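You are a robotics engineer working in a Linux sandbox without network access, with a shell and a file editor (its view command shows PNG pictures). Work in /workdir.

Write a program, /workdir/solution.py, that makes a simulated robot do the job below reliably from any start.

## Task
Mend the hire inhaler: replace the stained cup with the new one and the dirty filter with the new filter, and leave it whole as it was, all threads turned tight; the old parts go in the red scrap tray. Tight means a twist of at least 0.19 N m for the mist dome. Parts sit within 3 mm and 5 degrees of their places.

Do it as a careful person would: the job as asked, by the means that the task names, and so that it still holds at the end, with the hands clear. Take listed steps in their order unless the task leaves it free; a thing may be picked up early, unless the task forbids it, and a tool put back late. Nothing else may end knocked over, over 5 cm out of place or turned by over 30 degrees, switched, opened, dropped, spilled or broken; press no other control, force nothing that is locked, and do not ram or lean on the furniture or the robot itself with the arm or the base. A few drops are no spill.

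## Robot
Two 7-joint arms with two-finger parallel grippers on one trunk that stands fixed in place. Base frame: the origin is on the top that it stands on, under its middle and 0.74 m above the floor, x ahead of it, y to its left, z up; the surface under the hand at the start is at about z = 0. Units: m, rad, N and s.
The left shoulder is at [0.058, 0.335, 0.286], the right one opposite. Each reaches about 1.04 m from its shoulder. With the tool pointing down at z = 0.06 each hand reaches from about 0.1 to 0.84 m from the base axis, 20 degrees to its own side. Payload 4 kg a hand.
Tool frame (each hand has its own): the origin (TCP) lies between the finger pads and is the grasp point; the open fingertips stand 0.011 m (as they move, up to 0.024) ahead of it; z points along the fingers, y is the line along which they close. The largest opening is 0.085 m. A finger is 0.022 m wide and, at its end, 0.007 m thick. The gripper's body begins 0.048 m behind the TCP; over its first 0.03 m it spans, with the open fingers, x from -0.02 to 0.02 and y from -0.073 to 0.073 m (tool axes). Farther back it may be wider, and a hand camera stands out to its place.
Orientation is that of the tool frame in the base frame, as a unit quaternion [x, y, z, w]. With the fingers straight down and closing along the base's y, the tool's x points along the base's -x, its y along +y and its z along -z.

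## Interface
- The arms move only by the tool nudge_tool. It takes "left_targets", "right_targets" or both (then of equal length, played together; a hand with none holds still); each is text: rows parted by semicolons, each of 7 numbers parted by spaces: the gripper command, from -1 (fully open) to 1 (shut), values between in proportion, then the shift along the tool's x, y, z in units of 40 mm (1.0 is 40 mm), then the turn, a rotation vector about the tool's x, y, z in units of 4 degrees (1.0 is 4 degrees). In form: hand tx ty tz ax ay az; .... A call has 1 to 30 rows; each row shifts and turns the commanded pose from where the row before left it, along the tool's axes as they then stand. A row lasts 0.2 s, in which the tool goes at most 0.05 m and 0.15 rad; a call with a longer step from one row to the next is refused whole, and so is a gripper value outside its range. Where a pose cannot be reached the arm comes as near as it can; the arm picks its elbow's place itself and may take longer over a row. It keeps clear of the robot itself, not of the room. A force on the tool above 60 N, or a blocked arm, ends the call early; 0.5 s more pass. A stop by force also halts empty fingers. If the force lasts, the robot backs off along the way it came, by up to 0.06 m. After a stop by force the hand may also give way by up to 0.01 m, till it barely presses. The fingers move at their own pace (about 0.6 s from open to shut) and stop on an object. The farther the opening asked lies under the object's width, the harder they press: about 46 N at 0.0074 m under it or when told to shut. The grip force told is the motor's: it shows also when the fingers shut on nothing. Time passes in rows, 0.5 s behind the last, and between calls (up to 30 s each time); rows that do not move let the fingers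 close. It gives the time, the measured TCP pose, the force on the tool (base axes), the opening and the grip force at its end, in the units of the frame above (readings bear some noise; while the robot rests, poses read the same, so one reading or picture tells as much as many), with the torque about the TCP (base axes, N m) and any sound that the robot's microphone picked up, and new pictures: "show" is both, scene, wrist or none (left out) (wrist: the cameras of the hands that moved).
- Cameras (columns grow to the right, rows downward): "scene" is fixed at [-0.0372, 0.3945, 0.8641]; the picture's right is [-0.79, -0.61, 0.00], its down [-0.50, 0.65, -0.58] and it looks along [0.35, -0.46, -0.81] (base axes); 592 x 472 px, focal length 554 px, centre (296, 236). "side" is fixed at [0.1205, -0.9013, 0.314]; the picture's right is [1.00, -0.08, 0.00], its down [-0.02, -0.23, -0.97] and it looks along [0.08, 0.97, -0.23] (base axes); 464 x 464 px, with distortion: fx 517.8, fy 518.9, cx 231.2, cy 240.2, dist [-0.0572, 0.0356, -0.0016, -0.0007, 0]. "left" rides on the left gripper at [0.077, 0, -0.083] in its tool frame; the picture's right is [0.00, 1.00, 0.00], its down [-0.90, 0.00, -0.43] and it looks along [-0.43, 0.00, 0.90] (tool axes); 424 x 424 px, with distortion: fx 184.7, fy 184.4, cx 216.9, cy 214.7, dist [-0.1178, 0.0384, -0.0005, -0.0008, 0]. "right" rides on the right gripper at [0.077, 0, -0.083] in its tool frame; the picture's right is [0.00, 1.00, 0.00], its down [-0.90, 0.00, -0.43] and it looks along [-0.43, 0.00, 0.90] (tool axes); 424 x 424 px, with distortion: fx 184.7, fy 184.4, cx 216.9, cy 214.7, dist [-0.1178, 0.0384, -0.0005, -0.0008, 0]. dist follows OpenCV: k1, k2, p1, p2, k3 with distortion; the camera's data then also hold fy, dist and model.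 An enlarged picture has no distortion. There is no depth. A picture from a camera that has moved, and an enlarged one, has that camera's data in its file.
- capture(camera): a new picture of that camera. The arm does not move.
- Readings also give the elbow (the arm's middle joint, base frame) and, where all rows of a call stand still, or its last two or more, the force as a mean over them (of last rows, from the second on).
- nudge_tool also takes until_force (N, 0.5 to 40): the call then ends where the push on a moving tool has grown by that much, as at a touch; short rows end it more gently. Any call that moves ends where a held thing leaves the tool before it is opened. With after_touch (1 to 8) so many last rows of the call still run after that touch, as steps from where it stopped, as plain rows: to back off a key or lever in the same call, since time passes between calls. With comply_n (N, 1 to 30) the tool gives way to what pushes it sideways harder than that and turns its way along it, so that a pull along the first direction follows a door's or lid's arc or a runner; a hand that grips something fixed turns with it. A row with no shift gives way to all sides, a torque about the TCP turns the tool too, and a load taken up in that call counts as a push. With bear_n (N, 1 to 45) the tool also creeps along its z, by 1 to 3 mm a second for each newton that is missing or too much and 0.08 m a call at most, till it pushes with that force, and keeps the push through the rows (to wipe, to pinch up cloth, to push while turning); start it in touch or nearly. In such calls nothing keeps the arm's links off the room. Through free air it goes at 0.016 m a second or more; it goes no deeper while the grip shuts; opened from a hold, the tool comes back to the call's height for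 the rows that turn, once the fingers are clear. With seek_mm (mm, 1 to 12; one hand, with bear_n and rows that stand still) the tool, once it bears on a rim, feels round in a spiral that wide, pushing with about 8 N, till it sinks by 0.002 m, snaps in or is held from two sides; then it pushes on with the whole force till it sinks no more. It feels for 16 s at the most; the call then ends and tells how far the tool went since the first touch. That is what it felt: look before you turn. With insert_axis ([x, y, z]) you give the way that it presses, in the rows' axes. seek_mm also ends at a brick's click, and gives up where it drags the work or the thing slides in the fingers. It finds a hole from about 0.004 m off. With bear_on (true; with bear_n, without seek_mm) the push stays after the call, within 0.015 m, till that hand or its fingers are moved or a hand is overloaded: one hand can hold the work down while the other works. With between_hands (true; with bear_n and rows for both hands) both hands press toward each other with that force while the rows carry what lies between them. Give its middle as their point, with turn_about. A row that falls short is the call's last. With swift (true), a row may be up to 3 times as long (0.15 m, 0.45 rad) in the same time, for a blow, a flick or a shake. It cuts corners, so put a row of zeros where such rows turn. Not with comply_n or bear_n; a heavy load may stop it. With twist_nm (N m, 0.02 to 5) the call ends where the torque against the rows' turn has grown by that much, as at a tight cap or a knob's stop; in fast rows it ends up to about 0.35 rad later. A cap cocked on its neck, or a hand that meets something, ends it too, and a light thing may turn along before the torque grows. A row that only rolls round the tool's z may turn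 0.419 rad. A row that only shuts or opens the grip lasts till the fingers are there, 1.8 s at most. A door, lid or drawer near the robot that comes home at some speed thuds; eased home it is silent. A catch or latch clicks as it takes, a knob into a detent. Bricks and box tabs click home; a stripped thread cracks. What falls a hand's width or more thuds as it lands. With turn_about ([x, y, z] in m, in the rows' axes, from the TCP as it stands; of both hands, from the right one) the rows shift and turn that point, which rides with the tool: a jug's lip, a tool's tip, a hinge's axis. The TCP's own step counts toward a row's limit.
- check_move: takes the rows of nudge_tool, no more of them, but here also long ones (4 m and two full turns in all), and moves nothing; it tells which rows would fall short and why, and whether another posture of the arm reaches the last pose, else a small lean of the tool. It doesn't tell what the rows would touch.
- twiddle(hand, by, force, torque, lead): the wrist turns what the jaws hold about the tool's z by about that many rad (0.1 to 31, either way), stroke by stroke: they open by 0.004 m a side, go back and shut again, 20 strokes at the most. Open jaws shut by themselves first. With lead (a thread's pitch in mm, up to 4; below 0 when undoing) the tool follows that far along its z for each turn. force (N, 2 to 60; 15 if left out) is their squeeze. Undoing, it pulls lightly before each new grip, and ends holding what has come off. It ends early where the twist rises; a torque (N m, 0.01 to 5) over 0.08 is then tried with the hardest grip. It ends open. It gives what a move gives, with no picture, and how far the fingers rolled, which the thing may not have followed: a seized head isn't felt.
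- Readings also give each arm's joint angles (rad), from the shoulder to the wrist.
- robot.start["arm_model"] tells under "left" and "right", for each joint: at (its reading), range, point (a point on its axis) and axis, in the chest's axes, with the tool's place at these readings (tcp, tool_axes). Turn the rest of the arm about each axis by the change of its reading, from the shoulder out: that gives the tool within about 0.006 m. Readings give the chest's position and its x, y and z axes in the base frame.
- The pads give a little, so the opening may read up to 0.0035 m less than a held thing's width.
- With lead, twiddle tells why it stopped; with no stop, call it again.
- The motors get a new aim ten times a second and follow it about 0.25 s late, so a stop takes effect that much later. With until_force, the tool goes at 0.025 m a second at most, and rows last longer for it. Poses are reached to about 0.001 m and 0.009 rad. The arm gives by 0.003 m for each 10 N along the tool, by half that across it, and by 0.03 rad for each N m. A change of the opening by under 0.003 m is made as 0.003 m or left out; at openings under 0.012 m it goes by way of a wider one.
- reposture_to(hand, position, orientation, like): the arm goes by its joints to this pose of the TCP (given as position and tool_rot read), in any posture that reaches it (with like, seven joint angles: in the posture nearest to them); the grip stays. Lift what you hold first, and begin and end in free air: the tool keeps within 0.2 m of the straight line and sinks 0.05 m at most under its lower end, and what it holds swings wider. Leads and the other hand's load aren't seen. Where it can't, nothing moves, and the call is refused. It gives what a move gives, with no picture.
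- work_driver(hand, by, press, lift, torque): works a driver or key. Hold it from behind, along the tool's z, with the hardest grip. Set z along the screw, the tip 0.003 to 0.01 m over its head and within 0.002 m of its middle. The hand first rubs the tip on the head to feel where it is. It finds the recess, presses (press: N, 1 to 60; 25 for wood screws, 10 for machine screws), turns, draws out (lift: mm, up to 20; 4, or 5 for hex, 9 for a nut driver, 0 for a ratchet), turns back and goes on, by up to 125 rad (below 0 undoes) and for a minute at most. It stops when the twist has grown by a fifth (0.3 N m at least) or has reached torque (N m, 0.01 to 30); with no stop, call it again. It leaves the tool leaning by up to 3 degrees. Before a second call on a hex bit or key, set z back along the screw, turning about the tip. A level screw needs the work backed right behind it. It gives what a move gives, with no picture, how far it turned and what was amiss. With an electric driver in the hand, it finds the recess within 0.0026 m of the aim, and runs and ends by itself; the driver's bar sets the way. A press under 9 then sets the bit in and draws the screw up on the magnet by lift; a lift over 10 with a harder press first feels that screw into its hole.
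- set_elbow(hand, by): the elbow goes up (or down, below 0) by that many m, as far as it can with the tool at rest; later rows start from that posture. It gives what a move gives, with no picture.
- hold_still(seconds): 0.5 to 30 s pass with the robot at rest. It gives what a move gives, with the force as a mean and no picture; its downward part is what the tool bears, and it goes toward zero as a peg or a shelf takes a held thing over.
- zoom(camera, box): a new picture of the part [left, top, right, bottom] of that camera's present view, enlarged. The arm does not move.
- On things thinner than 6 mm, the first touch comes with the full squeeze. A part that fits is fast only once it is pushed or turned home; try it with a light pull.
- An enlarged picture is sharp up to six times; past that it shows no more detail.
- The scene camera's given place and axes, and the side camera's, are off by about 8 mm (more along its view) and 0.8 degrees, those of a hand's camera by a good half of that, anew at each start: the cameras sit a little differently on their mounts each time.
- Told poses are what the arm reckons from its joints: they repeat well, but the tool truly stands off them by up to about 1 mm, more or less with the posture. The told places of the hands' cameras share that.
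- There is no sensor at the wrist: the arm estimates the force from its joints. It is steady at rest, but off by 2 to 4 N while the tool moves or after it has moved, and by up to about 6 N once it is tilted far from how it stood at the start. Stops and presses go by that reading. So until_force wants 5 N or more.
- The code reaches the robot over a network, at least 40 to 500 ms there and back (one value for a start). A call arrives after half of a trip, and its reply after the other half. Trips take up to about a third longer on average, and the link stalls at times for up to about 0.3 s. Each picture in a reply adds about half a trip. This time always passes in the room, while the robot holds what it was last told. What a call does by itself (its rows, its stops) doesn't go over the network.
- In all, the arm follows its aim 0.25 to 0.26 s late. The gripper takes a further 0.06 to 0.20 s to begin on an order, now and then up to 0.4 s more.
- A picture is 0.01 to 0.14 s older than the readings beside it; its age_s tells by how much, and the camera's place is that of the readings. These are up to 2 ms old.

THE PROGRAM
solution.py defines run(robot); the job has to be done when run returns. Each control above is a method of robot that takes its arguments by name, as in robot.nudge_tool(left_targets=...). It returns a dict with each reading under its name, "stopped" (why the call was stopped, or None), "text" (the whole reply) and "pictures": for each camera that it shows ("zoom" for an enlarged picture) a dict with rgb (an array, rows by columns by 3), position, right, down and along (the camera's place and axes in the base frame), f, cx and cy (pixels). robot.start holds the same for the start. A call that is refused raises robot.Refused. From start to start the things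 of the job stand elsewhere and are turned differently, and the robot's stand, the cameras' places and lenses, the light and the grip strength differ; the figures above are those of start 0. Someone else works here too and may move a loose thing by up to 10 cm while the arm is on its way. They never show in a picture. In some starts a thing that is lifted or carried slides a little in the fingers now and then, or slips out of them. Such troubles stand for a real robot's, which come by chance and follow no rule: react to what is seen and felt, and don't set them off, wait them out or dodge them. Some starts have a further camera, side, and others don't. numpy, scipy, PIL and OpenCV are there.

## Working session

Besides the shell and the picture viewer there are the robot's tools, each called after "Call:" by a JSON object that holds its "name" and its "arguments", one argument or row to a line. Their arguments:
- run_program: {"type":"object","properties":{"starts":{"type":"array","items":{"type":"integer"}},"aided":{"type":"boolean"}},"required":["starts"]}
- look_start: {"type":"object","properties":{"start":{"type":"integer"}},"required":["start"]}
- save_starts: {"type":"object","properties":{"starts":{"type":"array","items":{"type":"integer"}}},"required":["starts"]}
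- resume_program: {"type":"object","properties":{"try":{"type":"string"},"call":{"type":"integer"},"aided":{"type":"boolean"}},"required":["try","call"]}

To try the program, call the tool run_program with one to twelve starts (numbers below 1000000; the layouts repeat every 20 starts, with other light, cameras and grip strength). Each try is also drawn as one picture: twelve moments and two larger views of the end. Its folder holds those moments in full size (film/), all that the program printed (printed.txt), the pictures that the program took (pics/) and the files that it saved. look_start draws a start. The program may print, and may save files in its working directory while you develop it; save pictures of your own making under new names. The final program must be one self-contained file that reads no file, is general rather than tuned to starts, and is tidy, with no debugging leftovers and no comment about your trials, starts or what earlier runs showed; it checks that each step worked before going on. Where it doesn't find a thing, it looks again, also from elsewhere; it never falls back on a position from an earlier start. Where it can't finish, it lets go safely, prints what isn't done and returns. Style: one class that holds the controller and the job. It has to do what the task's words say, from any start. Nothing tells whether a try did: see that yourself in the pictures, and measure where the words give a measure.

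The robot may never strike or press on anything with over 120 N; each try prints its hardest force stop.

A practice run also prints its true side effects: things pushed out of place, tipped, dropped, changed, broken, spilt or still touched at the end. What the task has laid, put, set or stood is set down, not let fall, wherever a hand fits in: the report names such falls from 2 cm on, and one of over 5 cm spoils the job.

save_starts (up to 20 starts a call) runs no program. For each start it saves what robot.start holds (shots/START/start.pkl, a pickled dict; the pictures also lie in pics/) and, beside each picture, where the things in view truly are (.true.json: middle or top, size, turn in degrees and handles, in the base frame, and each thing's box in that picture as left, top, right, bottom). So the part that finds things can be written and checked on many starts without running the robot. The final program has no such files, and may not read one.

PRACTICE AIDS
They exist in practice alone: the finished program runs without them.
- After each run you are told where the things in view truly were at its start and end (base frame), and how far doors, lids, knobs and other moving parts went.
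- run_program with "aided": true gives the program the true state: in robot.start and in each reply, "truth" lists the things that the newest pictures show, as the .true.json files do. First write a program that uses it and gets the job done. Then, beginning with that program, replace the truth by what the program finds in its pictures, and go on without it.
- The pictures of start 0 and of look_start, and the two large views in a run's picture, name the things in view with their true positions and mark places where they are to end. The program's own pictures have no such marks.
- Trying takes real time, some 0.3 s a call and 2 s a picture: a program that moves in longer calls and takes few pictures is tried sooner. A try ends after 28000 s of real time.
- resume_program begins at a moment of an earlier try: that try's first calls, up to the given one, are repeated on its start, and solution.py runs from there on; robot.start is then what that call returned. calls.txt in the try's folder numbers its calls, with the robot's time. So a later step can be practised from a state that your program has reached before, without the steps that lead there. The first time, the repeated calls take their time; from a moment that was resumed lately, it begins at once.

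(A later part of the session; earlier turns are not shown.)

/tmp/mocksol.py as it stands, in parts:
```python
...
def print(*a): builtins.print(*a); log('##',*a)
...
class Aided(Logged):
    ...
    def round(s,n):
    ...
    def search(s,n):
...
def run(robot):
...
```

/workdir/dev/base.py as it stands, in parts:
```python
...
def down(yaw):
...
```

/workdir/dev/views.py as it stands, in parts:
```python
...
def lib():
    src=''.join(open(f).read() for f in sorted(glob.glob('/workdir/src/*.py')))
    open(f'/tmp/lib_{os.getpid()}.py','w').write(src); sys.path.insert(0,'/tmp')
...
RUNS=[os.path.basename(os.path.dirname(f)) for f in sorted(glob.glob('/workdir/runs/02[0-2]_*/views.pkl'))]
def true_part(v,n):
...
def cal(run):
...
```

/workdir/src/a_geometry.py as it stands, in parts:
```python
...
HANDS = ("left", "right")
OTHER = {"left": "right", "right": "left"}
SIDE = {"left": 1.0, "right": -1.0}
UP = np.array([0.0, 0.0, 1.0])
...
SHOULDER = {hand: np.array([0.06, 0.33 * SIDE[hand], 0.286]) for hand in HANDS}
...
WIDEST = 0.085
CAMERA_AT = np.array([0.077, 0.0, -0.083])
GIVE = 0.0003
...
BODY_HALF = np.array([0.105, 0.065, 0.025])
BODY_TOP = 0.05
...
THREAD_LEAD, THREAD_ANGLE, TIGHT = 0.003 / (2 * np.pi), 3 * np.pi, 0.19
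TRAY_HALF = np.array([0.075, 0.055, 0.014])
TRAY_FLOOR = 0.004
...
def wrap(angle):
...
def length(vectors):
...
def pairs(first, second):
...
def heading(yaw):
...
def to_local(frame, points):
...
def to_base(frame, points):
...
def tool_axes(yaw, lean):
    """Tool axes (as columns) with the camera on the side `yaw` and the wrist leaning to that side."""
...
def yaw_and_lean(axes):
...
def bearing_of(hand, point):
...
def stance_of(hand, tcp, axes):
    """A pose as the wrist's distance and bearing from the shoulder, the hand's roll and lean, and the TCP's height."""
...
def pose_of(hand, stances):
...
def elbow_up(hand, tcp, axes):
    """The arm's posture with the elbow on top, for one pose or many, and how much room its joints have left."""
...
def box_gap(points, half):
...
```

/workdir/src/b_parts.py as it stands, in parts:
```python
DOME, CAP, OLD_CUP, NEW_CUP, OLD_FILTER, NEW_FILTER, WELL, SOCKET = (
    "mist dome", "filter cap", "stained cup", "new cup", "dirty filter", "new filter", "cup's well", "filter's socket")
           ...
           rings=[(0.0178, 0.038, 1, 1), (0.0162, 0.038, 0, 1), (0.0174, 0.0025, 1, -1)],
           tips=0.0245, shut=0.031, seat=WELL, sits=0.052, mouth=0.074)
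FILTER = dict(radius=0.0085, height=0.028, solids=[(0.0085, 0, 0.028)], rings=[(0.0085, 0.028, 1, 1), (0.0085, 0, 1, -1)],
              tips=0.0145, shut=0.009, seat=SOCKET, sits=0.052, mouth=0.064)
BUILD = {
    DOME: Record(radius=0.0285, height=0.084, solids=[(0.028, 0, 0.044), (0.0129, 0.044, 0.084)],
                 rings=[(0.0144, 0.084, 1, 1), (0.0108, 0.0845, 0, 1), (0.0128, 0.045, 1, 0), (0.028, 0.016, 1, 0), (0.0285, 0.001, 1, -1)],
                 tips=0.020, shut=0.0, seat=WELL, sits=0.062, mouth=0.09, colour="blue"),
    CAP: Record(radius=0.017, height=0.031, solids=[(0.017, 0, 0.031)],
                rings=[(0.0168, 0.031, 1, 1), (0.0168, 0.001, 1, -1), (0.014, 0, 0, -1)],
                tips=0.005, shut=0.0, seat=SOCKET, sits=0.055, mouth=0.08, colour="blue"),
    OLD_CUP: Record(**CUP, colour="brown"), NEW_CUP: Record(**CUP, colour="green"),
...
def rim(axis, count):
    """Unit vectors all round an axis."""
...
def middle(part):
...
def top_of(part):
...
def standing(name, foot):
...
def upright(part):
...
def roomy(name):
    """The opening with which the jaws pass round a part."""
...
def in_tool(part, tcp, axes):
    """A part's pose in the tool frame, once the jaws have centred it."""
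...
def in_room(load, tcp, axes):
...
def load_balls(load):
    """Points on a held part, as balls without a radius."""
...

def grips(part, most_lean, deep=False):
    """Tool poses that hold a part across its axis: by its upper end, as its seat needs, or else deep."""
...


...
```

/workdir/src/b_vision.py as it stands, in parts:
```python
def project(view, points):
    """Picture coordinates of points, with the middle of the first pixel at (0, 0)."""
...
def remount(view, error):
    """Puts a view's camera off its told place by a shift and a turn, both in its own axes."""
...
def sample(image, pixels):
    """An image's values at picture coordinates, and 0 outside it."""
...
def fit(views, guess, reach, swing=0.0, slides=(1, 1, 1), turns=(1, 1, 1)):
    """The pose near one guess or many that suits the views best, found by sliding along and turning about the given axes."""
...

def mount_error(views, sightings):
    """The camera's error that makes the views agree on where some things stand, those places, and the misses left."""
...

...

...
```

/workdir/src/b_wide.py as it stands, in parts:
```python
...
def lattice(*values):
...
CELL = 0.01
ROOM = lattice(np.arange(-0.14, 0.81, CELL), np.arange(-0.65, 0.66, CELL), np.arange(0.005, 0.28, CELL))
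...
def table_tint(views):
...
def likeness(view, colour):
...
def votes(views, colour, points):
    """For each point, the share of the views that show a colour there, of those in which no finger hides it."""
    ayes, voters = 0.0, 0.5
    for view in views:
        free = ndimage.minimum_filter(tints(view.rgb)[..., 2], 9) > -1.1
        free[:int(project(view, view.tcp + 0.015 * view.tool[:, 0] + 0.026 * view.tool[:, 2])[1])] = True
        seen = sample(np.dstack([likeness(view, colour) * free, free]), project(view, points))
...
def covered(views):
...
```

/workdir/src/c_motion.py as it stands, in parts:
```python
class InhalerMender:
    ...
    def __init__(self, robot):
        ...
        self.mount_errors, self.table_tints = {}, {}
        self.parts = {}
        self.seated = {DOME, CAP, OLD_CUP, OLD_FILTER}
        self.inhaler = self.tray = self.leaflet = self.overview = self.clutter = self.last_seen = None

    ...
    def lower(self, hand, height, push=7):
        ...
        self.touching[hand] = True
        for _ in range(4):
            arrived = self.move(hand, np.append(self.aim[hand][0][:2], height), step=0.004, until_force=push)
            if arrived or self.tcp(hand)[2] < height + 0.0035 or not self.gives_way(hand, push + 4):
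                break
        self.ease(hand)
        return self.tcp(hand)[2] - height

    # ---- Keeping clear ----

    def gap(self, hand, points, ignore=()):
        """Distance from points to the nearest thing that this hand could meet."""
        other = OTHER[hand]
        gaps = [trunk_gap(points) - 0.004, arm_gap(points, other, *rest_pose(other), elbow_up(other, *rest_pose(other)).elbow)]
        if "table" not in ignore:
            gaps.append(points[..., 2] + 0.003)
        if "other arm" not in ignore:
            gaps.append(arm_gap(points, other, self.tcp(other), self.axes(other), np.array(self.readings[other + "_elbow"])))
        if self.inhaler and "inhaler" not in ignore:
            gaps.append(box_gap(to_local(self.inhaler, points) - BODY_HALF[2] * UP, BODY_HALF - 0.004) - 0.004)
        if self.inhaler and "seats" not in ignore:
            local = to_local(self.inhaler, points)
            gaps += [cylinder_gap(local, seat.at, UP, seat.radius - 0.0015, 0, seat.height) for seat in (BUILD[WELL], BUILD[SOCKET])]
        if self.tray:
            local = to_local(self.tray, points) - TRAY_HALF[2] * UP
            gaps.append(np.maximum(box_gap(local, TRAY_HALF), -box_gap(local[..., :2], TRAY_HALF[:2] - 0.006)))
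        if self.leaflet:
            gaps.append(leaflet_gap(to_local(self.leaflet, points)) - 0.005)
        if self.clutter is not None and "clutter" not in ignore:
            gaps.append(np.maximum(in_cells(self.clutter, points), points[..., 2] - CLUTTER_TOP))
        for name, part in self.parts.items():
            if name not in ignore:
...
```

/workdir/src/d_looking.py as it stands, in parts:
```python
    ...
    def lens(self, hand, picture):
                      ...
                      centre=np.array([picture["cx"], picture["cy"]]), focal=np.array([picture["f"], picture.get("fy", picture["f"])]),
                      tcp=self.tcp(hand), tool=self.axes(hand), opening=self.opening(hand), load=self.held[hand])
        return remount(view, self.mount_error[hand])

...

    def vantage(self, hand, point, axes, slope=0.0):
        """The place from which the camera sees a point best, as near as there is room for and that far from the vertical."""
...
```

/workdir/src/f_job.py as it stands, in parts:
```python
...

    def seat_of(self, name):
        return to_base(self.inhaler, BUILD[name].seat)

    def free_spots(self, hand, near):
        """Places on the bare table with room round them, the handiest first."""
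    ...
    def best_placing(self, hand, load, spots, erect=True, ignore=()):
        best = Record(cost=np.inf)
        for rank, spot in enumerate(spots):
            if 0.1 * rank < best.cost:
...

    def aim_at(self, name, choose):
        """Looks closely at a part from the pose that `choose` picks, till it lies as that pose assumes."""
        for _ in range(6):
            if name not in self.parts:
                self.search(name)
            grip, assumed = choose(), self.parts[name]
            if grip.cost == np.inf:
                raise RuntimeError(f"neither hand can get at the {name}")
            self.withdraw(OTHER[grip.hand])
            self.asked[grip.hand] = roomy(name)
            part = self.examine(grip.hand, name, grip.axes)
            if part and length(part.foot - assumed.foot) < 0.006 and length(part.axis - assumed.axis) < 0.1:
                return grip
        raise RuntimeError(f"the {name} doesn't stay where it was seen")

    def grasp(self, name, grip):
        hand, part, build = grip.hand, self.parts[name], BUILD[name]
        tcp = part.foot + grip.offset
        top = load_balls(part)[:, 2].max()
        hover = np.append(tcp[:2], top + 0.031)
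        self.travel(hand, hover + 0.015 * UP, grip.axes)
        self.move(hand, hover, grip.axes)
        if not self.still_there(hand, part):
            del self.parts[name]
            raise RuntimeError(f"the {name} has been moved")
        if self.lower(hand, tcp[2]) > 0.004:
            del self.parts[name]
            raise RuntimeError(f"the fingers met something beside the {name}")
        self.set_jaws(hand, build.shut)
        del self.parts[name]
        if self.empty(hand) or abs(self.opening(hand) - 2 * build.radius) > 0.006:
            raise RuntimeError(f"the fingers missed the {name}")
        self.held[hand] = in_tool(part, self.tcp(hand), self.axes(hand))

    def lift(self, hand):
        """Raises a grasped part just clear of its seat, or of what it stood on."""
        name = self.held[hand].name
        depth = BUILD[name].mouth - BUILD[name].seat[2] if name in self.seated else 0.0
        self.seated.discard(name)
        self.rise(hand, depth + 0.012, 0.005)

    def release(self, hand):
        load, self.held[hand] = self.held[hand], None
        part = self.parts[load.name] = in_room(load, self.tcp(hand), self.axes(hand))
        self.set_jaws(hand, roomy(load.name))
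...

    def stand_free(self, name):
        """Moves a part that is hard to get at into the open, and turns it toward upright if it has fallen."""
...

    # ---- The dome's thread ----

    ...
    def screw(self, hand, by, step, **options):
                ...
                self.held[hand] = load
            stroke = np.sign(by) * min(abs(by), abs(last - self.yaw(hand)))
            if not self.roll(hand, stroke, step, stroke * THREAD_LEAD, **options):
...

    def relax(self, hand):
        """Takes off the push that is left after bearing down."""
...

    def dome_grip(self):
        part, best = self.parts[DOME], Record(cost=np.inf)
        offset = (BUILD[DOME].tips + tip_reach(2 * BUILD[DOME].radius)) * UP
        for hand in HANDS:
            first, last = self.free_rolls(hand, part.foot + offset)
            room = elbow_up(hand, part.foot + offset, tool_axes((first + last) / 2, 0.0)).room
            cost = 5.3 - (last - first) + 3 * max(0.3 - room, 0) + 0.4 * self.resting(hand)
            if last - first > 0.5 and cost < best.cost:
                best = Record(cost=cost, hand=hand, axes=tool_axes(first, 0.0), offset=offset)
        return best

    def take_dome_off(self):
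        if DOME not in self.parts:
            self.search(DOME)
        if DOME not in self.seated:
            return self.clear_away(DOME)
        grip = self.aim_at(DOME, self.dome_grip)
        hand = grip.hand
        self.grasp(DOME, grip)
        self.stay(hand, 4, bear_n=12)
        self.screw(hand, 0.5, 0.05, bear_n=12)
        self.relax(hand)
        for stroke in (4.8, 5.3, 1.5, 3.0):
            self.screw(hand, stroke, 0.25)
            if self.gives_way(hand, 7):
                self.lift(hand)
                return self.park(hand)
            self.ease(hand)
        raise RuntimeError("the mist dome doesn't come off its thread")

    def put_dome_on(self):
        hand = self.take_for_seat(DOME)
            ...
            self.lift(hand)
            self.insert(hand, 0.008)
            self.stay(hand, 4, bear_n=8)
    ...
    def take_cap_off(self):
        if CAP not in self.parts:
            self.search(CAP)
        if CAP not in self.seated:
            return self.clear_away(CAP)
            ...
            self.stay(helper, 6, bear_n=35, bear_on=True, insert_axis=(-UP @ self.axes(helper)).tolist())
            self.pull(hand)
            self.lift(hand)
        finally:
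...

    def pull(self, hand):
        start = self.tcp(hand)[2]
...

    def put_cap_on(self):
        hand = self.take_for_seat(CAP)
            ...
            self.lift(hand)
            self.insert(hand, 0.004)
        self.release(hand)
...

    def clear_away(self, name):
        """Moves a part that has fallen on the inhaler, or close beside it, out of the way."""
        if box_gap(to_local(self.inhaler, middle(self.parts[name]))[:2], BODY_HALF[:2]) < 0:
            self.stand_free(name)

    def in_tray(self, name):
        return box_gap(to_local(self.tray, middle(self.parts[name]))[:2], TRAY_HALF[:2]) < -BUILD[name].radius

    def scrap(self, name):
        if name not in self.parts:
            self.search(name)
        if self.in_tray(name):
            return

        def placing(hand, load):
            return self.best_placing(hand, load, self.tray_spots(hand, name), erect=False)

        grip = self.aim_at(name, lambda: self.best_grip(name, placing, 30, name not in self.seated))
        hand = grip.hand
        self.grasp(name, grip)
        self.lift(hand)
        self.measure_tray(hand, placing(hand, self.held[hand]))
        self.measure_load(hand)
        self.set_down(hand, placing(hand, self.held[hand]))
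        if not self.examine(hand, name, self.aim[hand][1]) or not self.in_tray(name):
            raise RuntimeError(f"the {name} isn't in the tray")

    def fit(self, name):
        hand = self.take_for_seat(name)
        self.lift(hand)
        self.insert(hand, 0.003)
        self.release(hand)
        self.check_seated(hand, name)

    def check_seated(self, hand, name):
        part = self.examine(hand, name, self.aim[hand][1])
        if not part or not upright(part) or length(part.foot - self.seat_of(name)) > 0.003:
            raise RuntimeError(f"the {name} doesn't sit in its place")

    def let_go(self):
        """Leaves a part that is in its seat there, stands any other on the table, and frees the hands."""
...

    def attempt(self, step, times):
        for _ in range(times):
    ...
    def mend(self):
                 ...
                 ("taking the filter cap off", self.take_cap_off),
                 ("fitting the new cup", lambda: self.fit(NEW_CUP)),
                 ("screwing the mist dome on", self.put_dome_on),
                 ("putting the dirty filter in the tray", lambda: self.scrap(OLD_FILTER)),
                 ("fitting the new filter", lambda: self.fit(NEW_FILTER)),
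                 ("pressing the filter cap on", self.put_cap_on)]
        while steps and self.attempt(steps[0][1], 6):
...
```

```bash
cd /workdir && python3 - <<'EOF'
def sub(p,a,b,c=1):
    s=open(p).read(); assert a in s,(p,a); open(p,'w').write(s.replace(a,b) if c==0 else s.replace(a,b,c))
def block(p,a,b,new):
    s=open(p).read(); i=s.index(a); j=s.index(b,i) if b else len(s); open(p,'w').write(s[:i]+new+s[j:])
open('/workdir/dev/ed.py','w').write('''def sub(p,a,b,c=1):
    s=open(p).read(); assert a in s,(p,a); open(p,'w').write(s.replace(a,b) if c==0 else s.replace(a,b,c))
def block(p,a,b,new):
    s=open(p).read(); i=s.index(a); j=s.index(b,i) if b else len(s); open(p,'w').write(s[:i]+new+s[j:])
A,P,VI,W,C,D,E,F=['/workdir/src/'+n for n in('a_geometry.py','b_parts.py','b_vision.py','b_wide.py','c_motion.py','d_looking.py','e_finding.py','f_job.py')]
''')
A,P,VI,W,C,D,F=['/workdir/src/'+n for n in('a_geometry.py','b_parts.py','b_vision.py','b_wide.py','c_motion.py','d_looking.py','f_job.py')]
block(VI,"def mount_error(",None,'''def mount_error(sightings, tops):
    """The camera's error that makes sightings (view, index, pixel) of some tops agree, their places, and the misses left."""
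    def misses(unknown):
        places = np.column_stack([unknown[6:].reshape(-1, 2), tops[:, 2]])
        return np.array([(project(remount(view, unknown[:6]), places[index]) - pixel) * length(places[index] - view.position) / view.focal
                         for view, index, pixel in sightings])

    best = least_squares(lambda unknown: np.append(misses(unknown) / 0.0004, unknown[:6] / np.repeat([0.005, 0.008], 3)),
                         np.append(np.zeros(6), tops[:, :2]), loss="soft_l1", x_scale=0.001).x
    return best[:6], best[6:].reshape(-1, 2), length(misses(best))
''')
sub(P,"sits=0.052, mouth=0.074)","sits=0.052, proud=0.003, mouth=0.074)")
sub(P,"sits=0.052, mouth=0.064)","sits=0.052, proud=0.003, mouth=0.064)")
sub(P,"sits=0.062, mouth","sits=0.062, proud=0.008, mouth")
sub(P,"sits=0.055, mouth","sits=0.055, proud=0.004, mouth")
sub(P,'''def grips(''','''def resting_on(name, points, axes):
    """A part with its centre over a point and its lowest edge level with that, in one pose or many."""
    build = BUILD[name]
    hang = np.max([radius * length(axes[..., :2]) - level * axes[..., 2] for radius, *levels in build.solids for level in levels], axis=0)
    return Record(name=name, foot=points - build.height / 2 * axes * [1, 1, 0] + hang[..., None] * UP, axis=axes)


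def grips(''')
sub(D,"tcp=self.tcp(hand), tool=self.axes(hand), opening=self.opening(hand), load=self.held[hand])\n        return remount(view, self.mount_error[hand])",
 "tcp=self.tcp(hand), tool=self.axes(hand), table=self.table_tints.get(hand))\n        return remount(view, self.mount_errors.get(hand, np.zeros(6)))")
block(D,"    def vantage(",None,'''    def vantage(self, hand, point, axes, slope=0.0, lowest=0.0):
        """The place from which the camera sees a point best, as near as there is room for and that far from the vertical."""
        slants, distances = pairs(np.radians(np.arange(-12.0, 29.0, 4.0)), np.arange(0.13, 0.45, 0.02))
        rays = np.column_stack([-np.sin(slants), 0 * slants, np.cos(slants)])
        tcps = point - (CAMERA_AT + distances[:, None] * rays) @ axes.T
        turned = np.broadcast_to(axes, (len(tcps), 3, 3))
        sight = self.gap(hand, point - np.linspace(0.04, 0.12, 9)[:, None, None] * rays @ axes.T).min(0)
        cost = (distances + 0.2 * abs(slants + yaw_and_lean(axes)[1] - slope) + 10 * np.maximum(0.015 - sight, 0)
                + 30 * np.maximum(0.015 - self.own_clearance(hand, tcps, turned), 0) + 30 * np.maximum(lowest - tcps[:, 2], 0)
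                + 20 * np.maximum(0.03 - elbow_up(hand, tcps, turned).room, 0))
        return Record(cost=cost.min(), tcp=tcps[cost.argmin()], axes=axes)

    def peer(self, hand, points, axes, margin):
        """A close view of some points from above."""
        points = np.atleast_2d(points)
        self.travel(hand, self.vantage(hand, np.append(points[:, :2].mean(0), points[:, 2].max()), axes).tcp, axes)
        return self.picture(hand, points, margin)

    def handiest(self, point):
        """Makes way for the hand that has the most freedom over a point, and tells which it is."""
        hand = min(HANDS, key=lambda hand: abs(length((point - SHOULDER[hand])[:2]) - 0.46) + 0.03 * self.resting(hand))
        self.withdraw(OTHER[hand])
        return hand

    def walk_round(self, point, margin):
        """Slanting views of a point from three sides, with the fingers higher than any part can stand."""
        hand, views = self.handiest(point), []
        for side in bearing_of(hand, point) + np.array([-2.0, 0.0, 2.0]):
            options = tool_axes(*pairs(side + np.array([0, -0.3, 0.3, -0.6, 0.6]), [0.35, 0.1, -0.15]))
            places = [self.vantage(hand, point + 0.02 * UP, axes, 0.65, 0.175) for axes in options]
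            best = places[np.argmin([place.cost + 0.01 * rank for rank, place in enumerate(places)])]
            self.travel(hand, best.tcp, best.axes)
            views.append(self.picture(hand, point, margin))
        return views

    def overlook(self, hand):
        """Pictures of the table from several places high above it, which differ from one time to the next."""
        self.withdraw(OTHER[hand])
        views = []
        for x, y in ((0.45, 0.33), (0.62, 0.1), (0.36, 0.06), (0.16, -0.16)):
            eye = np.array([x, y * SIDE[hand], 0.41])
            axes = tool_axes(bearing_of(hand, eye), -0.2)
            stance = stance_of(hand, eye - axes @ CAMERA_AT, axes) + np.sin(2.0 * self.rounds) * np.array([0, 0.06, -0.3, 0, 0])
            self.travel(hand, *pose_of(hand, stance))
            if self.asked[hand] < WIDEST:
                self.set_jaws(hand, WIDEST)
            views.append(self.picture(hand))
        tint = self.table_tints.setdefault(hand, table_tint(views))
        for view in views:
            view.table = tint
        return views
''')
sub(C,"        self.parts = {}\n","        self.rounds = 0\n        self.parts = {}\n")
open('/workdir/src/e_finding.py','w').write('''
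    # ---- Finding things ----

    def survey(self):
        for hand in HANDS:
            self.unfold(hand)
        self.look_over(NEW_CUP, NEW_FILTER)
        for hand in sorted(HANDS, key=self.resting):
            self.calibrate(hand)
        for view in self.overview:
            remount(view, self.mount_errors[view.hand])
        self.take_stock(NEW_CUP, NEW_FILTER)

    def look_over(self, *names):
        self.overview = [view for hand in sorted(HANDS, key=self.resting) for view in self.overlook(hand)]
        self.rounds += 1
        self.take_stock(*names)

    def take_stock(self, *names):
        """Finds the large things and the named parts in the pictures from above."""
        inhaler, tray, leaflet = (locate(self.overview, pattern) for pattern in (INHALER_PATTERN, TRAY_PATTERN, LEAFLET_PATTERN))
        if inhaler.match < 0.3 or tray.match < 0.2:
            raise RuntimeError("the inhaler or the tray is not to be seen")
        if not self.inhaler or length(inhaler.at - self.inhaler.at) + 0.06 * abs(wrap(inhaler.yaw - self.inhaler.yaw)) > 0.009:
            self.place_inhaler(inhaler.at, inhaler.yaw)
        self.tray, self.leaflet = tray, leaflet if leaflet.match > 0.2 else None
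        for name in names:
            for spot in self.sightings(name)[:1]:
                self.parts[name] = standing(name, spot)
        self.map_clutter()

    def map_clutter(self):
        """Takes whatever else hides the table before the robot for a tall thing, and maps the distance to it."""
        cells = ROOM[:, :, :1]
        known = (self.gap(HANDS[0], cells + 0.01 * UP, ("table", "clutter")) < 0.025) | (self.level(cells) > 0) | (cells[..., 0] < 0.06)
        self.clutter = ndimage.distance_transform_edt(known | ~covered(self.overview)) * CELL - 0.025

    def level(self, points):
        """The height of what a thing would rest on at some points."""
        return sum(height * (box_gap(to_local(frame, points)[..., :2], half[:2]) < 0)
                   for frame, half, height in ((self.inhaler, BODY_HALF, BODY_TOP), (self.tray, TRAY_HALF, TRAY_FLOOR)))

    def beneath(self, points):
        return points * [1, 1, 0] + self.level(points)[..., None] * UP

    def seat_of(self, name):
        return to_base(self.inhaler, BUILD[BUILD[name].seat].at + BUILD[name].sits * UP)

    def place_inhaler(self, at, yaw):
        self.inhaler = Record(at=at * [1, 1, 0], yaw=yaw)
        self.parts.update({name: standing(name, self.seat_of(name)) for name in self.seated})

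    def align(self, seat, point):
        """Corrects the inhaler's pose by where one of its seats is seen."""
        span = point - self.seat_of(DOME)
        turned = Record(at=np.zeros(3), yaw=self.inhaler.yaw if seat == WELL else np.arctan2(span[1], span[0]))
        self.place_inhaler(point - to_base(turned, BUILD[seat].at), turned.yaw)

    def calibrate(self, hand):
        """Finds how the hand's camera sits on its mount, from views of the cap and the mouthpiece from all sides."""
        self.withdraw(OTHER[hand])
        marks = self.parts[CAP], self.parts[DOME]
        tops = np.array([top_of(mark) for mark in marks])
        above, aside = np.append(tops.mean(0)[:2], 0.19), 0.05 * heading(self.inhaler.yaw)
        bearing, looks = bearing_of(hand, above), []
        for shift, roll in ((0.07 * UP + aside, -1.2), (0, -2.3), (0, -0.8), (0, 0.8), (0.07 * UP - aside, 1.2), (0, 2.3)):
            self.travel(hand, above + shift, tool_axes(bearing + roll, 0.0))
            view = self.picture(hand, tops, 0.035)
            looks += [(view, 0), (view, 1)]
        looks += [(self.peer(hand, tops[0], tool_axes(bearing + roll, 0.0), 0.04), 0) for roll in (2.1, 0.0, -2.1)]
        sightings = [(view, index, project(view, top_of(fit([view], marks[index], 0.016)))) for view, index in looks]
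        error, (cap, dome), misses = mount_error(sightings, tops)
        if np.percentile(misses, 75) > 0.001 or abs(length(cap - dome) - length(BUILD[SOCKET].at - BUILD[WELL].at)) > 0.003:
            raise RuntimeError(f"the {hand} camera's views of the inhaler don't agree")
        self.mount_errors[hand] = error
        self.align(WELL, np.append(dome, 0))
        self.align(SOCKET, np.append(cap, 0))

    def sightings(self, name):
        """Places where the pictures from above show a spot of a part's colour, the clearest first."""
        build, step = BUILD[name], 0.004
        spots = self.beneath(lattice(np.arange(-0.14, 0.8, step), np.arange(-0.65, 0.65, step), [0.0])[:, :, 0])
        points = spots + (0.008 if name == DOME else 0.4 * build.height) * UP
        share = votes(self.overview, build.colour, points)
        contrast = ndimage.gaussian_filter(share, 0.5 * build.radius / step) - 1.5 * ndimage.gaussian_filter(share, 2 * build.radius / step)
        contrast[self.gap(HANDS[0], points, (name, "table", "clutter", "inhaler")) < 0] = 0
        peaks = (contrast == ndimage.maximum_filter(contrast, 17)) & (contrast > 0.05)
        return list(spots[peaks][np.argsort(-contrast[peaks])])

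    def likely_poses(self, name, spot, reach):
        """A spread of the poses in which a part may have come to rest near a spot: on an end, on its side or askew."""
        chance, count = np.random.default_rng(self.rounds), 60000
        kinds = chance.choice(4, count, p=[0.1, 0.05, 0.45, 0.4])
        rises = np.choose(kinds, [1, -1, -0.27 * (name == DOME), chance.uniform(-1, 1, count)])[:, None]
        axes = rises * UP + np.sqrt(1 - rises ** 2) * heading(chance.uniform(-np.pi, np.pi, count))
        points = self.beneath(spot + chance.uniform(-reach, reach, (count, 3)))
        points[:, 2] += (points[:, 2] > 0) * np.maximum(chance.uniform(-0.03, 0.04, count), 0)
        return resting_on(name, points, axes)

    def find(self, name):
        """A part as last seen. If it is lost, looks where its colour shows, in its seat, where it was and on the inhaler."""
        if name in self.parts:
            return self.parts[name]
        self.look_over(name)
        build = BUILD[name]
        sighted = [(spot, 0.025) for spot in self.sightings(name)[:3]]
        unsighted = [self.last_seen[name]] if name in self.last_seen else []
        unsighted += [to_base(self.inhaler, np.array([along, 0, 0])) for along in (0.055, -0.055)]
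        self.parts.pop(name, None)
        for spot, reach in sighted[:1] + [(self.seat_of(name), 0.02)] + sighted[1:] + [(spot, 0.06) for spot in unsighted]:
            views = self.walk_round(self.beneath(spot) + 0.5 * build.height * UP, reach + 0.6 * build.height + 0.01)
            part = fit(views, self.likely_poses(name, spot, reach), 0.0005, 0.01)
            if part.match > 0.55 and colour_share(views, part) > 0.25:
                return self.note(part)
        raise RuntimeError(f"the {name} is not to be found")

    def note(self, part):
        """Keeps a part's pose, set straight where it nearly is so, and whether it is in its seat."""
        name, axis = part.name, np.sign(part.axis[2]) * UP if abs(part.axis[2]) > np.cos(0.1) else part.axis
        centre = (part.foot + top_of(part)) / 2
        part = Record(name=name, foot=centre - BUILD[name].height / 2 * axis, axis=axis)
        off, settled = part.foot - self.seat_of(name), resting_on(name, self.beneath(centre), axis)
        if axis[2] == 1 and length(off[:2]) < 0.008 and abs(off[2]) < BUILD[name].proud + 0.001:
            self.seated.add(name)
        elif length(settled.foot - part.foot) < 0.004:
            part = settled
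        self.parts[name] = part
        return part

    def lose(self, part):
        self.parts.pop(part.name, None)
        self.seated.discard(part.name)
        self.last_seen[part.name] = middle(part)

    def recognise(self, view, name, reach):
        """Finds a part in a view, near where it is thought to be; else it counts as lost."""
        part = fit([view], self.parts[name], reach, 0.2, slides=(1, 1, 0), turns=UP)
        self.parts[name] = part
        if part.match < 0.55:
            self.lose(part)
        return self.parts.get(name)

    def examine(self, hand, name, axes):
        part = self.parts[name]
        return self.recognise(self.peer(hand, [part.foot, top_of(part)], axes, BUILD[name].radius + 0.025), name, 0.012)

    def measure_load(self, hand):
        """Looks how the held part sits in the fingers, and tells how far it has slid."""
        tcp, axes = self.tcp(hand), self.axes(hand)
        part = in_room(self.held[hand], tcp, axes)
        found = fit([self.picture(hand, [part.foot, top_of(part)], BUILD[part.name].radius + 0.01)], part, 0.008, slides=UP)
        if found.match < 0.4:
            raise RuntimeError(f"the {part.name} sits askew in the fingers")
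        self.held[hand] = in_tool(found, tcp, axes)
        return length(found.foot - part.foot)

    def measure_seat(self, hand, name, axes):
        seat = standing(name, to_base(self.inhaler, BUILD[name].at))
        found = fit([self.peer(hand, top_of(seat), axes, 0.045)], seat, 0.012, slides=(1, 1, 0))
        if found.match < 0.5:
            self.miss(hand, "inhaler")
        self.align(name, found.foot)

    def measure_tray(self, hand, axes):
        view = self.peer(hand, self.tray.at + 0.13 * UP, axes, 0.07)
        tray = locate([view], TRAY_PATTERN)
        if tray.match < 0.35:
            self.miss(hand, "tray")
        self.tray = tray
        return view

    def miss(self, hand, thing):
        """Frees the hand and looks for a large thing that has gone from its place."""
        if self.held[hand]:
            self.park(hand)
        self.look_over()
        raise RuntimeError(f"the {thing} was not where it had been")

    def is_bare(self, hand, placing):
        view = self.peer(hand, placing.spot + 0.04 * UP, placing.axes, 0.06)
        points = placing.spot + np.linspace(0.005, 0.05, 10)[:, None, None] * rim(UP, 36)
        return np.mean(sample(1 - likeness(view, "table"), project(view, points)) > 0.9) < 0.02
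''')
sub(C,"self.overview = self.clutter = self.last_seen = None","self.overview = self.clutter = None")
sub(C,"        self.parts = {}\n","        self.parts, self.last_seen = {}, {}\n")
sub(W,"ayes, voters = 0.0, 0.5","ayes, voters = 0.0, 0.06 * len(views)")
sub(W,"free[:int(project(view, view.tcp + 0.015 * view.tool[:, 0] + 0.026 * view.tool[:, 2])[1])] = True","free[:max(int(project(view, view.tcp + view.tool @ [0.015, 0, 0.026])[1]), 0)] = True")

block(F,"    def seat_of(","    def free_spots(","")
block(F,"    def aim_at(","    def stand_free(",'''    def aim_at(self, name, choose):
        """Looks closely at a part from the pose that `choose` picks, till it lies as that pose assumes."""
        for _ in range(4):
            assumed, grip = self.parts[name], choose()
            if grip.cost == np.inf:
                raise RuntimeError(f"neither hand can get at the {name}")
            self.withdraw(OTHER[grip.hand])
            self.asked[grip.hand] = roomy(name)
            yaw, lean = yaw_and_lean(grip.axes)
            part = self.examine(grip.hand, name, tool_axes(yaw, np.clip(lean, -0.3, 0.3)))
            if not part:
                break
            if name in self.seated:
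                self.align(BUILD[name].seat, part.foot)
                self.parts[name] = part
            if length(part.foot - assumed.foot) < 0.006 and length(part.axis - assumed.axis) < 0.1:
                return grip
        raise RuntimeError(f"the {name} is not where it was")

    def grasp(self, name, grip):
        hand, seen, build = grip.hand, self.parts[name], BUILD[name]
        hover = np.append((seen.foot + grip.offset)[:2], load_balls(seen)[:, 2].max() + 0.031)
        self.travel(hand, hover + 0.015 * UP, grip.axes)
        self.move(hand, hover, grip.axes)
        part = self.recognise(self.picture(hand, [seen.foot, top_of(seen)], build.radius + 0.015), name, 0.003)
        if not part:
            raise RuntimeError(f"the {name} is not where it was")
        part.foot = (part.foot + seen.foot) / 2
        tcp = part.foot + grip.offset
        self.move(hand, np.append(tcp[:2], hover[2] - 0.002))
        if self.lower(hand, tcp[2]) < 0.004:
            self.set_jaws(hand, build.shut)
        if not self.holds(hand, name):
            self.lose(part)
            raise RuntimeError(f"the fingers didn't get round the {name}")
        self.held[hand] = in_tool(self.parts.pop(name), self.tcp(hand), self.axes(hand))

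    def lift(self, hand):
        """Raises a grasped part just clear of its seat, or of what it stood on."""
        part = in_room(self.held[hand], self.tcp(hand), self.axes(hand))
        self.seated.discard(part.name)
        in_seat = length((part.foot - self.seat_of(part.name))[:2]) < 0.02
        self.rise(hand, in_seat * max(BUILD[part.name].mouth - load_balls(part)[:, 2].min(), 0) + 0.012, 0.005)

    def release(self, hand):
        part, self.held[hand] = in_room(self.held[hand], self.tcp(hand), self.axes(hand)), None
        if part.name in self.seated:
            part = standing(part.name, self.seat_of(part.name))
        else:
            part = resting_on(part.name, self.beneath((part.foot + top_of(part)) / 2), part.axis)
        self.note(part)
        self.set_jaws(hand, roomy(part.name))
        self.rise(hand, load_balls(part)[:, 2].max() + 0.042 - self.tcp(hand)[2], 0.012)

    def set_down(self, hand, placing):
        if placing.cost == np.inf:
            raise RuntimeError(f"there is no room to set the {self.held[hand].name} down")
        self.travel(hand, placing.tcp + 0.04 * UP, placing.axes)
        self.move(hand, placing.tcp + 0.032 * UP, placing.axes)
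        if self.lower(hand, placing.tcp[2] - 0.006, 6) > 0.019:
            raise RuntimeError(f"something is in the way of the {self.held[hand].name}")
        self.release(hand)

    def park(self, hand):
        """Stands what the hand holds on a bare place of the table."""
        spots = list(self.free_spots(hand, self.tcp(hand)))
        placing = self.best_placing(hand, self.held[hand], spots)
        while placing.cost < np.inf and not self.is_bare(hand, placing):
            spots = [spot for spot in spots if length(spot - placing.spot) > 0.05]
            placing = self.best_placing(hand, self.held[hand], spots)
        self.set_down(hand, placing)

''')
block(F,"        for _ in range(4):\n            if name not in self.parts:","    # ---- The dome's thread",'''        for _ in range(4):
            if upright(self.find(name)) and choose().cost < np.inf:
                grip = self.aim_at(name, choose)
                self.grasp(name, grip)
                return grip.hand
            self.stand_free(name)
        raise RuntimeError(f"the {name} can't be stood upright")

    def insert(self, hand):
        """Lowers the held part into its seat."""
        name = self.held[hand].name
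        build = BUILD[name]
        for miss in ((0, 0), (0, 0), (0.0015, 0), (-0.0015, 0), (0, 0.0015), (0, -0.0015)):
            axes = self.seat_placing(hand, self.held[hand]).axes
            if axes is None:
                raise RuntimeError(f"the hand can't bring the {name} to its seat")
            self.measure_seat(hand, build.seat, axes)
            self.measure_load(hand)
            mouth = self.seat_of(name) - axes @ self.held[hand].foot + axes[:, :2] @ miss + (build.mouth - build.sits) * UP
            self.travel(hand, mouth + 0.012 * UP, axes)
            for above in (0.007, 0.003):
                self.move(hand, mouth + above * UP, axes)
            self.measure_load(hand)
            if self.lower(hand, build.sits - axes[2] @ self.held[hand].foot - 0.001, 9) < build.proud + 0.001:
                self.seated.add(name)
                return
            self.rise(hand, mouth[2] + 0.014 - self.tcp(hand)[2], 0.005)
        raise RuntimeError(f"the {name} doesn't go into its seat")

''')
sub(F,"        best = Record(cost=np.inf)\n        for rank, spot","        best = Record(cost=np.inf, axes=None)\n        for rank, spot")
block(F,"                load, self.held[hand] = self.held[hand], None\n                height","            stroke = ","                self.regrip(hand, first)\n")
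block(F,"    def relax(","    def dome_grip(",'''    def regrip(self, hand, yaw):
        """Lets the dome go, rolls back with the palm well clear of the mouthpiece, and takes it again."""
        load, self.held[hand] = self.held[hand], None
        self.relax(hand)
        self.set_jaws(hand, roomy(DOME))
        self.rise(hand, 0.009)
        self.roll(hand, yaw - self.yaw(hand), 0.35)
        tcp = self.seat_of(DOME) + DOME_GRIP + 0.003 * UP
        for above in (0.007, 0.004):
            self.move(hand, tcp + above * UP, tool_axes(yaw, 0.0))
        self.lower(hand, tcp[2])
        self.set_jaws(hand, BUILD[DOME].shut)
        self.held[hand] = load

    def relax(self, hand):
        """Takes off the push that is left after bearing down."""
        push = self.force(hand)[2]
        if push > 5:
            self.move(hand, self.aim[hand][0] + push * GIVE * UP, step=0.002)
            self.reckon(hand)

''')
block(F,"    def dome_grip(","    def put_dome_on(",'''    def dome_grip(self):
        tcp, best = self.parts[DOME].foot + DOME_GRIP, Record(cost=np.inf)
        for hand in HANDS:
            first, last = self.free_rolls(hand, tcp)
            room = elbow_up(hand, tcp, tool_axes((first + last) / 2, 0.0)).room
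            cost = 5.3 - (last - first) + 3 * max(0.3 - room, 0) + 0.4 * self.resting(hand)
            if last - first > 0.5 and cost < best.cost:
                best = Record(cost=cost, hand=hand, axes=tool_axes(first, 0.0), offset=DOME_GRIP)
        return best

    def take_dome_off(self):
        self.find(DOME)
        if DOME not in self.seated:
            return self.clear_away(DOME)
        grip = self.aim_at(DOME, self.dome_grip)
        hand = grip.hand
        self.grasp(DOME, grip)
        self.stay(hand, 4, bear_n=12)
        self.screw(hand, 0.5, 0.05, bear_n=12)
        self.relax(hand)
        for stroke in (THREAD_ANGLE + 0.6, 1.5, 3.0):
            self.screw(hand, stroke, 0.25)
            if self.comes_off(hand, 7):
                self.lift(hand)
                return self.park(hand)
        raise RuntimeError("the mist dome doesn't come off its thread")

''')
sub(A,"TRAY_HALF = ","DOME_GRIP = np.array([0.0, 0.0, 0.041])\nTRAY_HALF = ")
sub(F,"self.insert(hand, 0.008)","self.insert(hand)"); sub(F,"self.insert(hand, 0.004)","self.insert(hand)")
sub(F,'''        if CAP not in self.parts:
            self.search(CAP)
''',"        self.find(CAP)\n")
sub(F,'''            self.pull(hand)
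''','''            if not self.comes_off(hand, 50):
                raise RuntimeError("the filter cap doesn't come off")
''')
block(F,"    def pull(self","    def put_cap_on(","")
block(F,"    def clear_away(","    def attempt(",'''    def clear_away(self, name):
        """Moves a part that has fallen on the inhaler or into the tray out of the way."""
        if self.level(middle(self.parts[name])) > 0:
            self.stand_free(name)

    def in_tray(self, part):
        return self.level(middle(part)) == TRAY_FLOOR and load_balls(part)[:, 2].min() < 2 * TRAY_HALF[2] - 0.006

    def scrap(self, name):
        def placing(hand, load):
            return self.best_placing(hand, load, self.tray_spots(hand, name), erect=False)

        if self.in_tray(self.find(name)):
            return
        grip = self.aim_at(name, lambda: self.best_grip(name, placing, 30, name not in self.seated))
        hand = grip.hand
        self.grasp(name, grip)
        self.lift(hand)
        self.measure_tray(hand, tool_axes(bearing_of(hand, self.tray.at), 0.0))
        self.set_down(hand, placing(hand, self.held[hand]))
        if not self.examine(hand, name, self.aim[hand][1]) or not self.in_tray(self.parts[name]):
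            raise RuntimeError(f"the {name} is not where it was set down")

    def check_scrap(self, name):
        """Makes sure that an old part still lies in the tray."""
        if name in self.parts:
            hand = self.handiest(self.tray.at)
            self.measure_tray(hand, tool_axes(bearing_of(hand, self.tray.at), 0.0))
            self.examine(hand, name, self.aim[hand][1])
        self.scrap(name)

    def install(self, name):
        self.find(name)
        if name not in self.seated:
            hand = self.take_for_seat(name)
            self.lift(hand)
            self.insert(hand)
            self.release(hand)
            self.check_seated(hand, name)

    def check_seated(self, hand, name):
        expected = self.parts[name]
        part = self.examine(hand, name, self.aim[hand][1])
        if not part or length(part.foot - self.seat_of(name)) > 0.003:
            self.lose(expected)
            raise RuntimeError(f"the {name} isn't seen in its place")

    def let_go(self):
        """Leaves a part that is in its seat there, stands any other on the table, and frees the hands."""
        for hand in HANDS:
            load = self.held[hand]
            if load and load.name in self.seated:
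                self.relax(hand)
                self.release(hand)
                continue
            if self.touching[hand] and not load:
                self.set_jaws(hand, min(self.opening(hand) + 0.008, WIDEST))
            if self.tcp(hand)[2] < 0.13:
                self.rise(hand, 0.04, 0.01)
            if load:
                self.park(hand)

''')
sub(F,"self.fit(NEW_CUP)","self.install(NEW_CUP)"); sub(F,"self.fit(NEW_FILTER)","self.install(NEW_FILTER)")
sub(F,'''("pressing the filter cap on", self.put_cap_on)]''','''("pressing the filter cap on", self.put_cap_on),
                 ("a last look at the dirty filter", lambda: self.check_scrap(OLD_FILTER)),
                 ("a last look at the stained cup", lambda: self.check_scrap(OLD_CUP))]''')
sub('/workdir/src/e_finding.py','''"""Looks how the held part sits in the fingers, and tells how far it has slid."""''','''"""Looks how far the held part has slid in the fingers."""''')
sub('/workdir/src/e_finding.py',"        return length(found.foot - part.foot)\n","")
sub('/workdir/src/e_finding.py',"""        view = self.peer(hand, self.tray.at + 0.13 * UP, axes, 0.07)
        tray = locate([view], TRAY_PATTERN)
""","""        tray = locate([self.peer(hand, self.tray.at + 0.13 * UP, axes, 0.07)], TRAY_PATTERN)
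""")
sub('/workdir/src/e_finding.py',"        self.tray = tray\n        return view\n","        self.tray = tray\n")
EOF
cat >> dev/views.py <<'EOF'
def stub(views):
    start=pickle.load(open('/workdir/shots/0/start.pkl','rb'))
    s=InhalerMender(Record(start=start)); s.overview=views; return s
EOF
cat > dev/t_find.py <<'EOF'
from views import *
import time
from multiprocessing import Pool
def one(run):
    V=cal(run); vs=[v for v in V if 'overlook' in v['who']][:8]; s=stub([v['view'] for v in vs]); s.take_stock(); o=[]
    for n in (NEW_CUP,NEW_FILTER):
        S=s.sightings(n); o+=[len(S),((S[0]-true_part(vs[-1],n).foot)*1e3).round()[:2] if S else None]
    o+=['false',[len(s.sightings(n)) for n in(DOME,CAP,OLD_CUP,OLD_FILTER)]]
    idx=[i for i,v in enumerate(V) if 'walk_round' in v['who']]
    for k in range(0,len(idx),3):
        ws=[V[i] for i in idx[k:k+3]]; n=ws[0]['about']; t=ws[0]['truth'][n]; views=[w['view'] for w in ws]; t0=time.time()
        f=fit(views,s.likely_poses(n,np.array(t['centre'])+0.006,0.025),0.0005,0.01)
        o+=['|',n[-3:],((f.foot+(0.028 if n==DOME else BUILD[n].height/2)*f.axis-t['centre'])*1e3).round(1),t['tilt'],round(np.degrees(np.arccos(f.axis[2]))),'m',round(f.match,2),'c',round(colour_share(views,f),2)]
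    o+=[round(time.time()-t0)]
    print(run[-2:],*o,flush=True)
Pool(2).map(one,RUNS,1)
EOF
cd dev; OMP_NUM_THREADS=1 python3 t_find.py
```

```text
60 6 [ 3. -4.] 29 [-4.  4.] false [3, 5, 0, 48] | cup [ 1.2 -0.7  1. ] 0 0 m 1.62 c 0.38 | ter [ 0.9 -0.8  0.8] 0 179 m 1.26 c 0.71 4
62 6 [-1. -4.] 32 [-5.  5.] false [5, 7, 0, 45] | cup [-0.5 -0.5  2.2] 0 179 m 1.58 c 0.39 | ter [ 1.5 -2.   3. ] 0 179 m 0.45 c 0.19 | ter [-0.5 -0.1 -0.4] 23 157 m 0.92 c 0.75 4
63 4 [ 0. -3.] 26 [-11.   7.] false [4, 4, 0, 47] | cup [0.5 0.2 0.2] 0 0 m 1.8 c 0.33 | ter [ 0.1 -0.8  0.3] 0 0 m 1.34 c 0.79 4
64 5 [-1. -1.] 30 [-4.  2.] false [6, 7, 0, 42] | cup [-0.1 -0.2  0.4] 0 0 m 1.63 c 0.29 | ter [0.3 0.1 0.4] 0 0 m 1.25 c 0.77 4
65 6 [-1. -7.] 22 [-173. -805.] false [3, 4, 0, 36] | cup [-0.6 -0.1  0.8] 0 0 m 1.65 c 0.34 | ter [-0.1  0.2  0.5] 0 1 m 1.28 c 0.79 4
66 3 [0. 0.] 28 [-4.  5.] false [3, 6, 0, 62] | cup [-0.3 -0.1  0.6] 0 0 m 1.68 c 0.39 | ter [0.1 0.1 0.6] 0 179 m 1.21 c 0.73 4
68 7 [-3. -6.] 20 [-8.  7.] false [3, 4, 0, 36] | cup [ 0.5 -0.1  1. ] 0 0 m 1.69 c 0.4 | ter [ 0.2 -0.6  0.8] 0 179 m 1.46 c 0.82 4
71 5 [-1. -2.] 17 [494. 423.] false [4, 4, 0, 50] | cup [-0.4 -0.8  1.3] 0 0 m 1.57 c 0.37 | ter [-0.3 -0.8  0.8] 0 0 m 1.28 c 0.69 4
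72 6 [ 0. -6.] 33 [-4.  4.] false [4, 5, 0, 55] | cup [ 0.3 -0.3  1. ] 0 0 m 1.53 c 0.4 | ter [-0.2  0.   0.2] 0 1 m 1.24 c 0.81 4
73 4 [ 4. -7.] 20 [-8.  3.] false [5, 7, 0, 49] | cup [ 0.6 -0.6  0.7] 0 0 m 1.67 c 0.39 | ter [-0.2 -0.3  0.2] 0 0 m 1.28 c 0.82 4
75 5 [ 1. -6.] 25 [361. 392.] false [4, 4, 0, 44] | cup [0.4 0.3 1. ] 0 0 m 1.58 c 0.41 | ter [0.4 0.2 0.6] 0 1 m 1.26 c 0.66 4
78 4 [ 4. -2.] 35 [-5.  5.] false [3, 6, 0, 48] | cup [ 5.5 -6.6  3. ] 0 93 m 0.24 c 0.06 | ter [0.3 1.  0.4] 0 1 m 1.29 c 0.77 | ome [1.  0.6 1.2] 106 105 m 1.23 c 0.78 11multiprocessing.pool.RemoteTraceback: 
"""
Traceback (most recent call last):
  File "/workdir/dev/t_find.py", line 14, in one
    o+=[round(time.time()-t0)]
                          ^^
UnboundLocalError: cannot access local variable 't0' where it is not associated with a value
"""

The above exception was the direct cause of the following exception:

Traceback (most recent call last):
  File "/workdir/dev/t_find.py", line 16, in <module>
    Pool(2).map(one,RUNS,1)
    ~~~~~~~~~~~^^^^^^^^^^^^
UnboundLocalError: cannot access local variable 't0' where it is not associated with a value
```

```bash
cd /workdir/dev && cat > t.py <<'EOF'
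from views import *
ims=[]
for run in ['022_start65','022_start71','022_start75']:
    V=cal(run); views=[v['view'] for v in V if 'overlook' in v['who']][:8]; col=[]
    for c,z in(('white',0.022),('green',0.02),('table',0.02)):
        P=lattice(np.arange(-0.14, 0.8, 0.004), np.arange(-0.65, 0.65, 0.004), [z])[:, :, 0]
        im=cv2.applyColorMap((votes(views,c,P)*255).astype(np.uint8),cv2.COLORMAP_VIRIDIS)
        col.append(cv2.resize(im,None,fx=1.5,fy=1.5)[::-1,::-1])
    ims.append(np.vstack(col))
cv2.imwrite('/tmp/a.png',np.hstack(ims))
EOF
OMP_NUM_THREADS=1 python3 t.py
```

```text
(no output)
```

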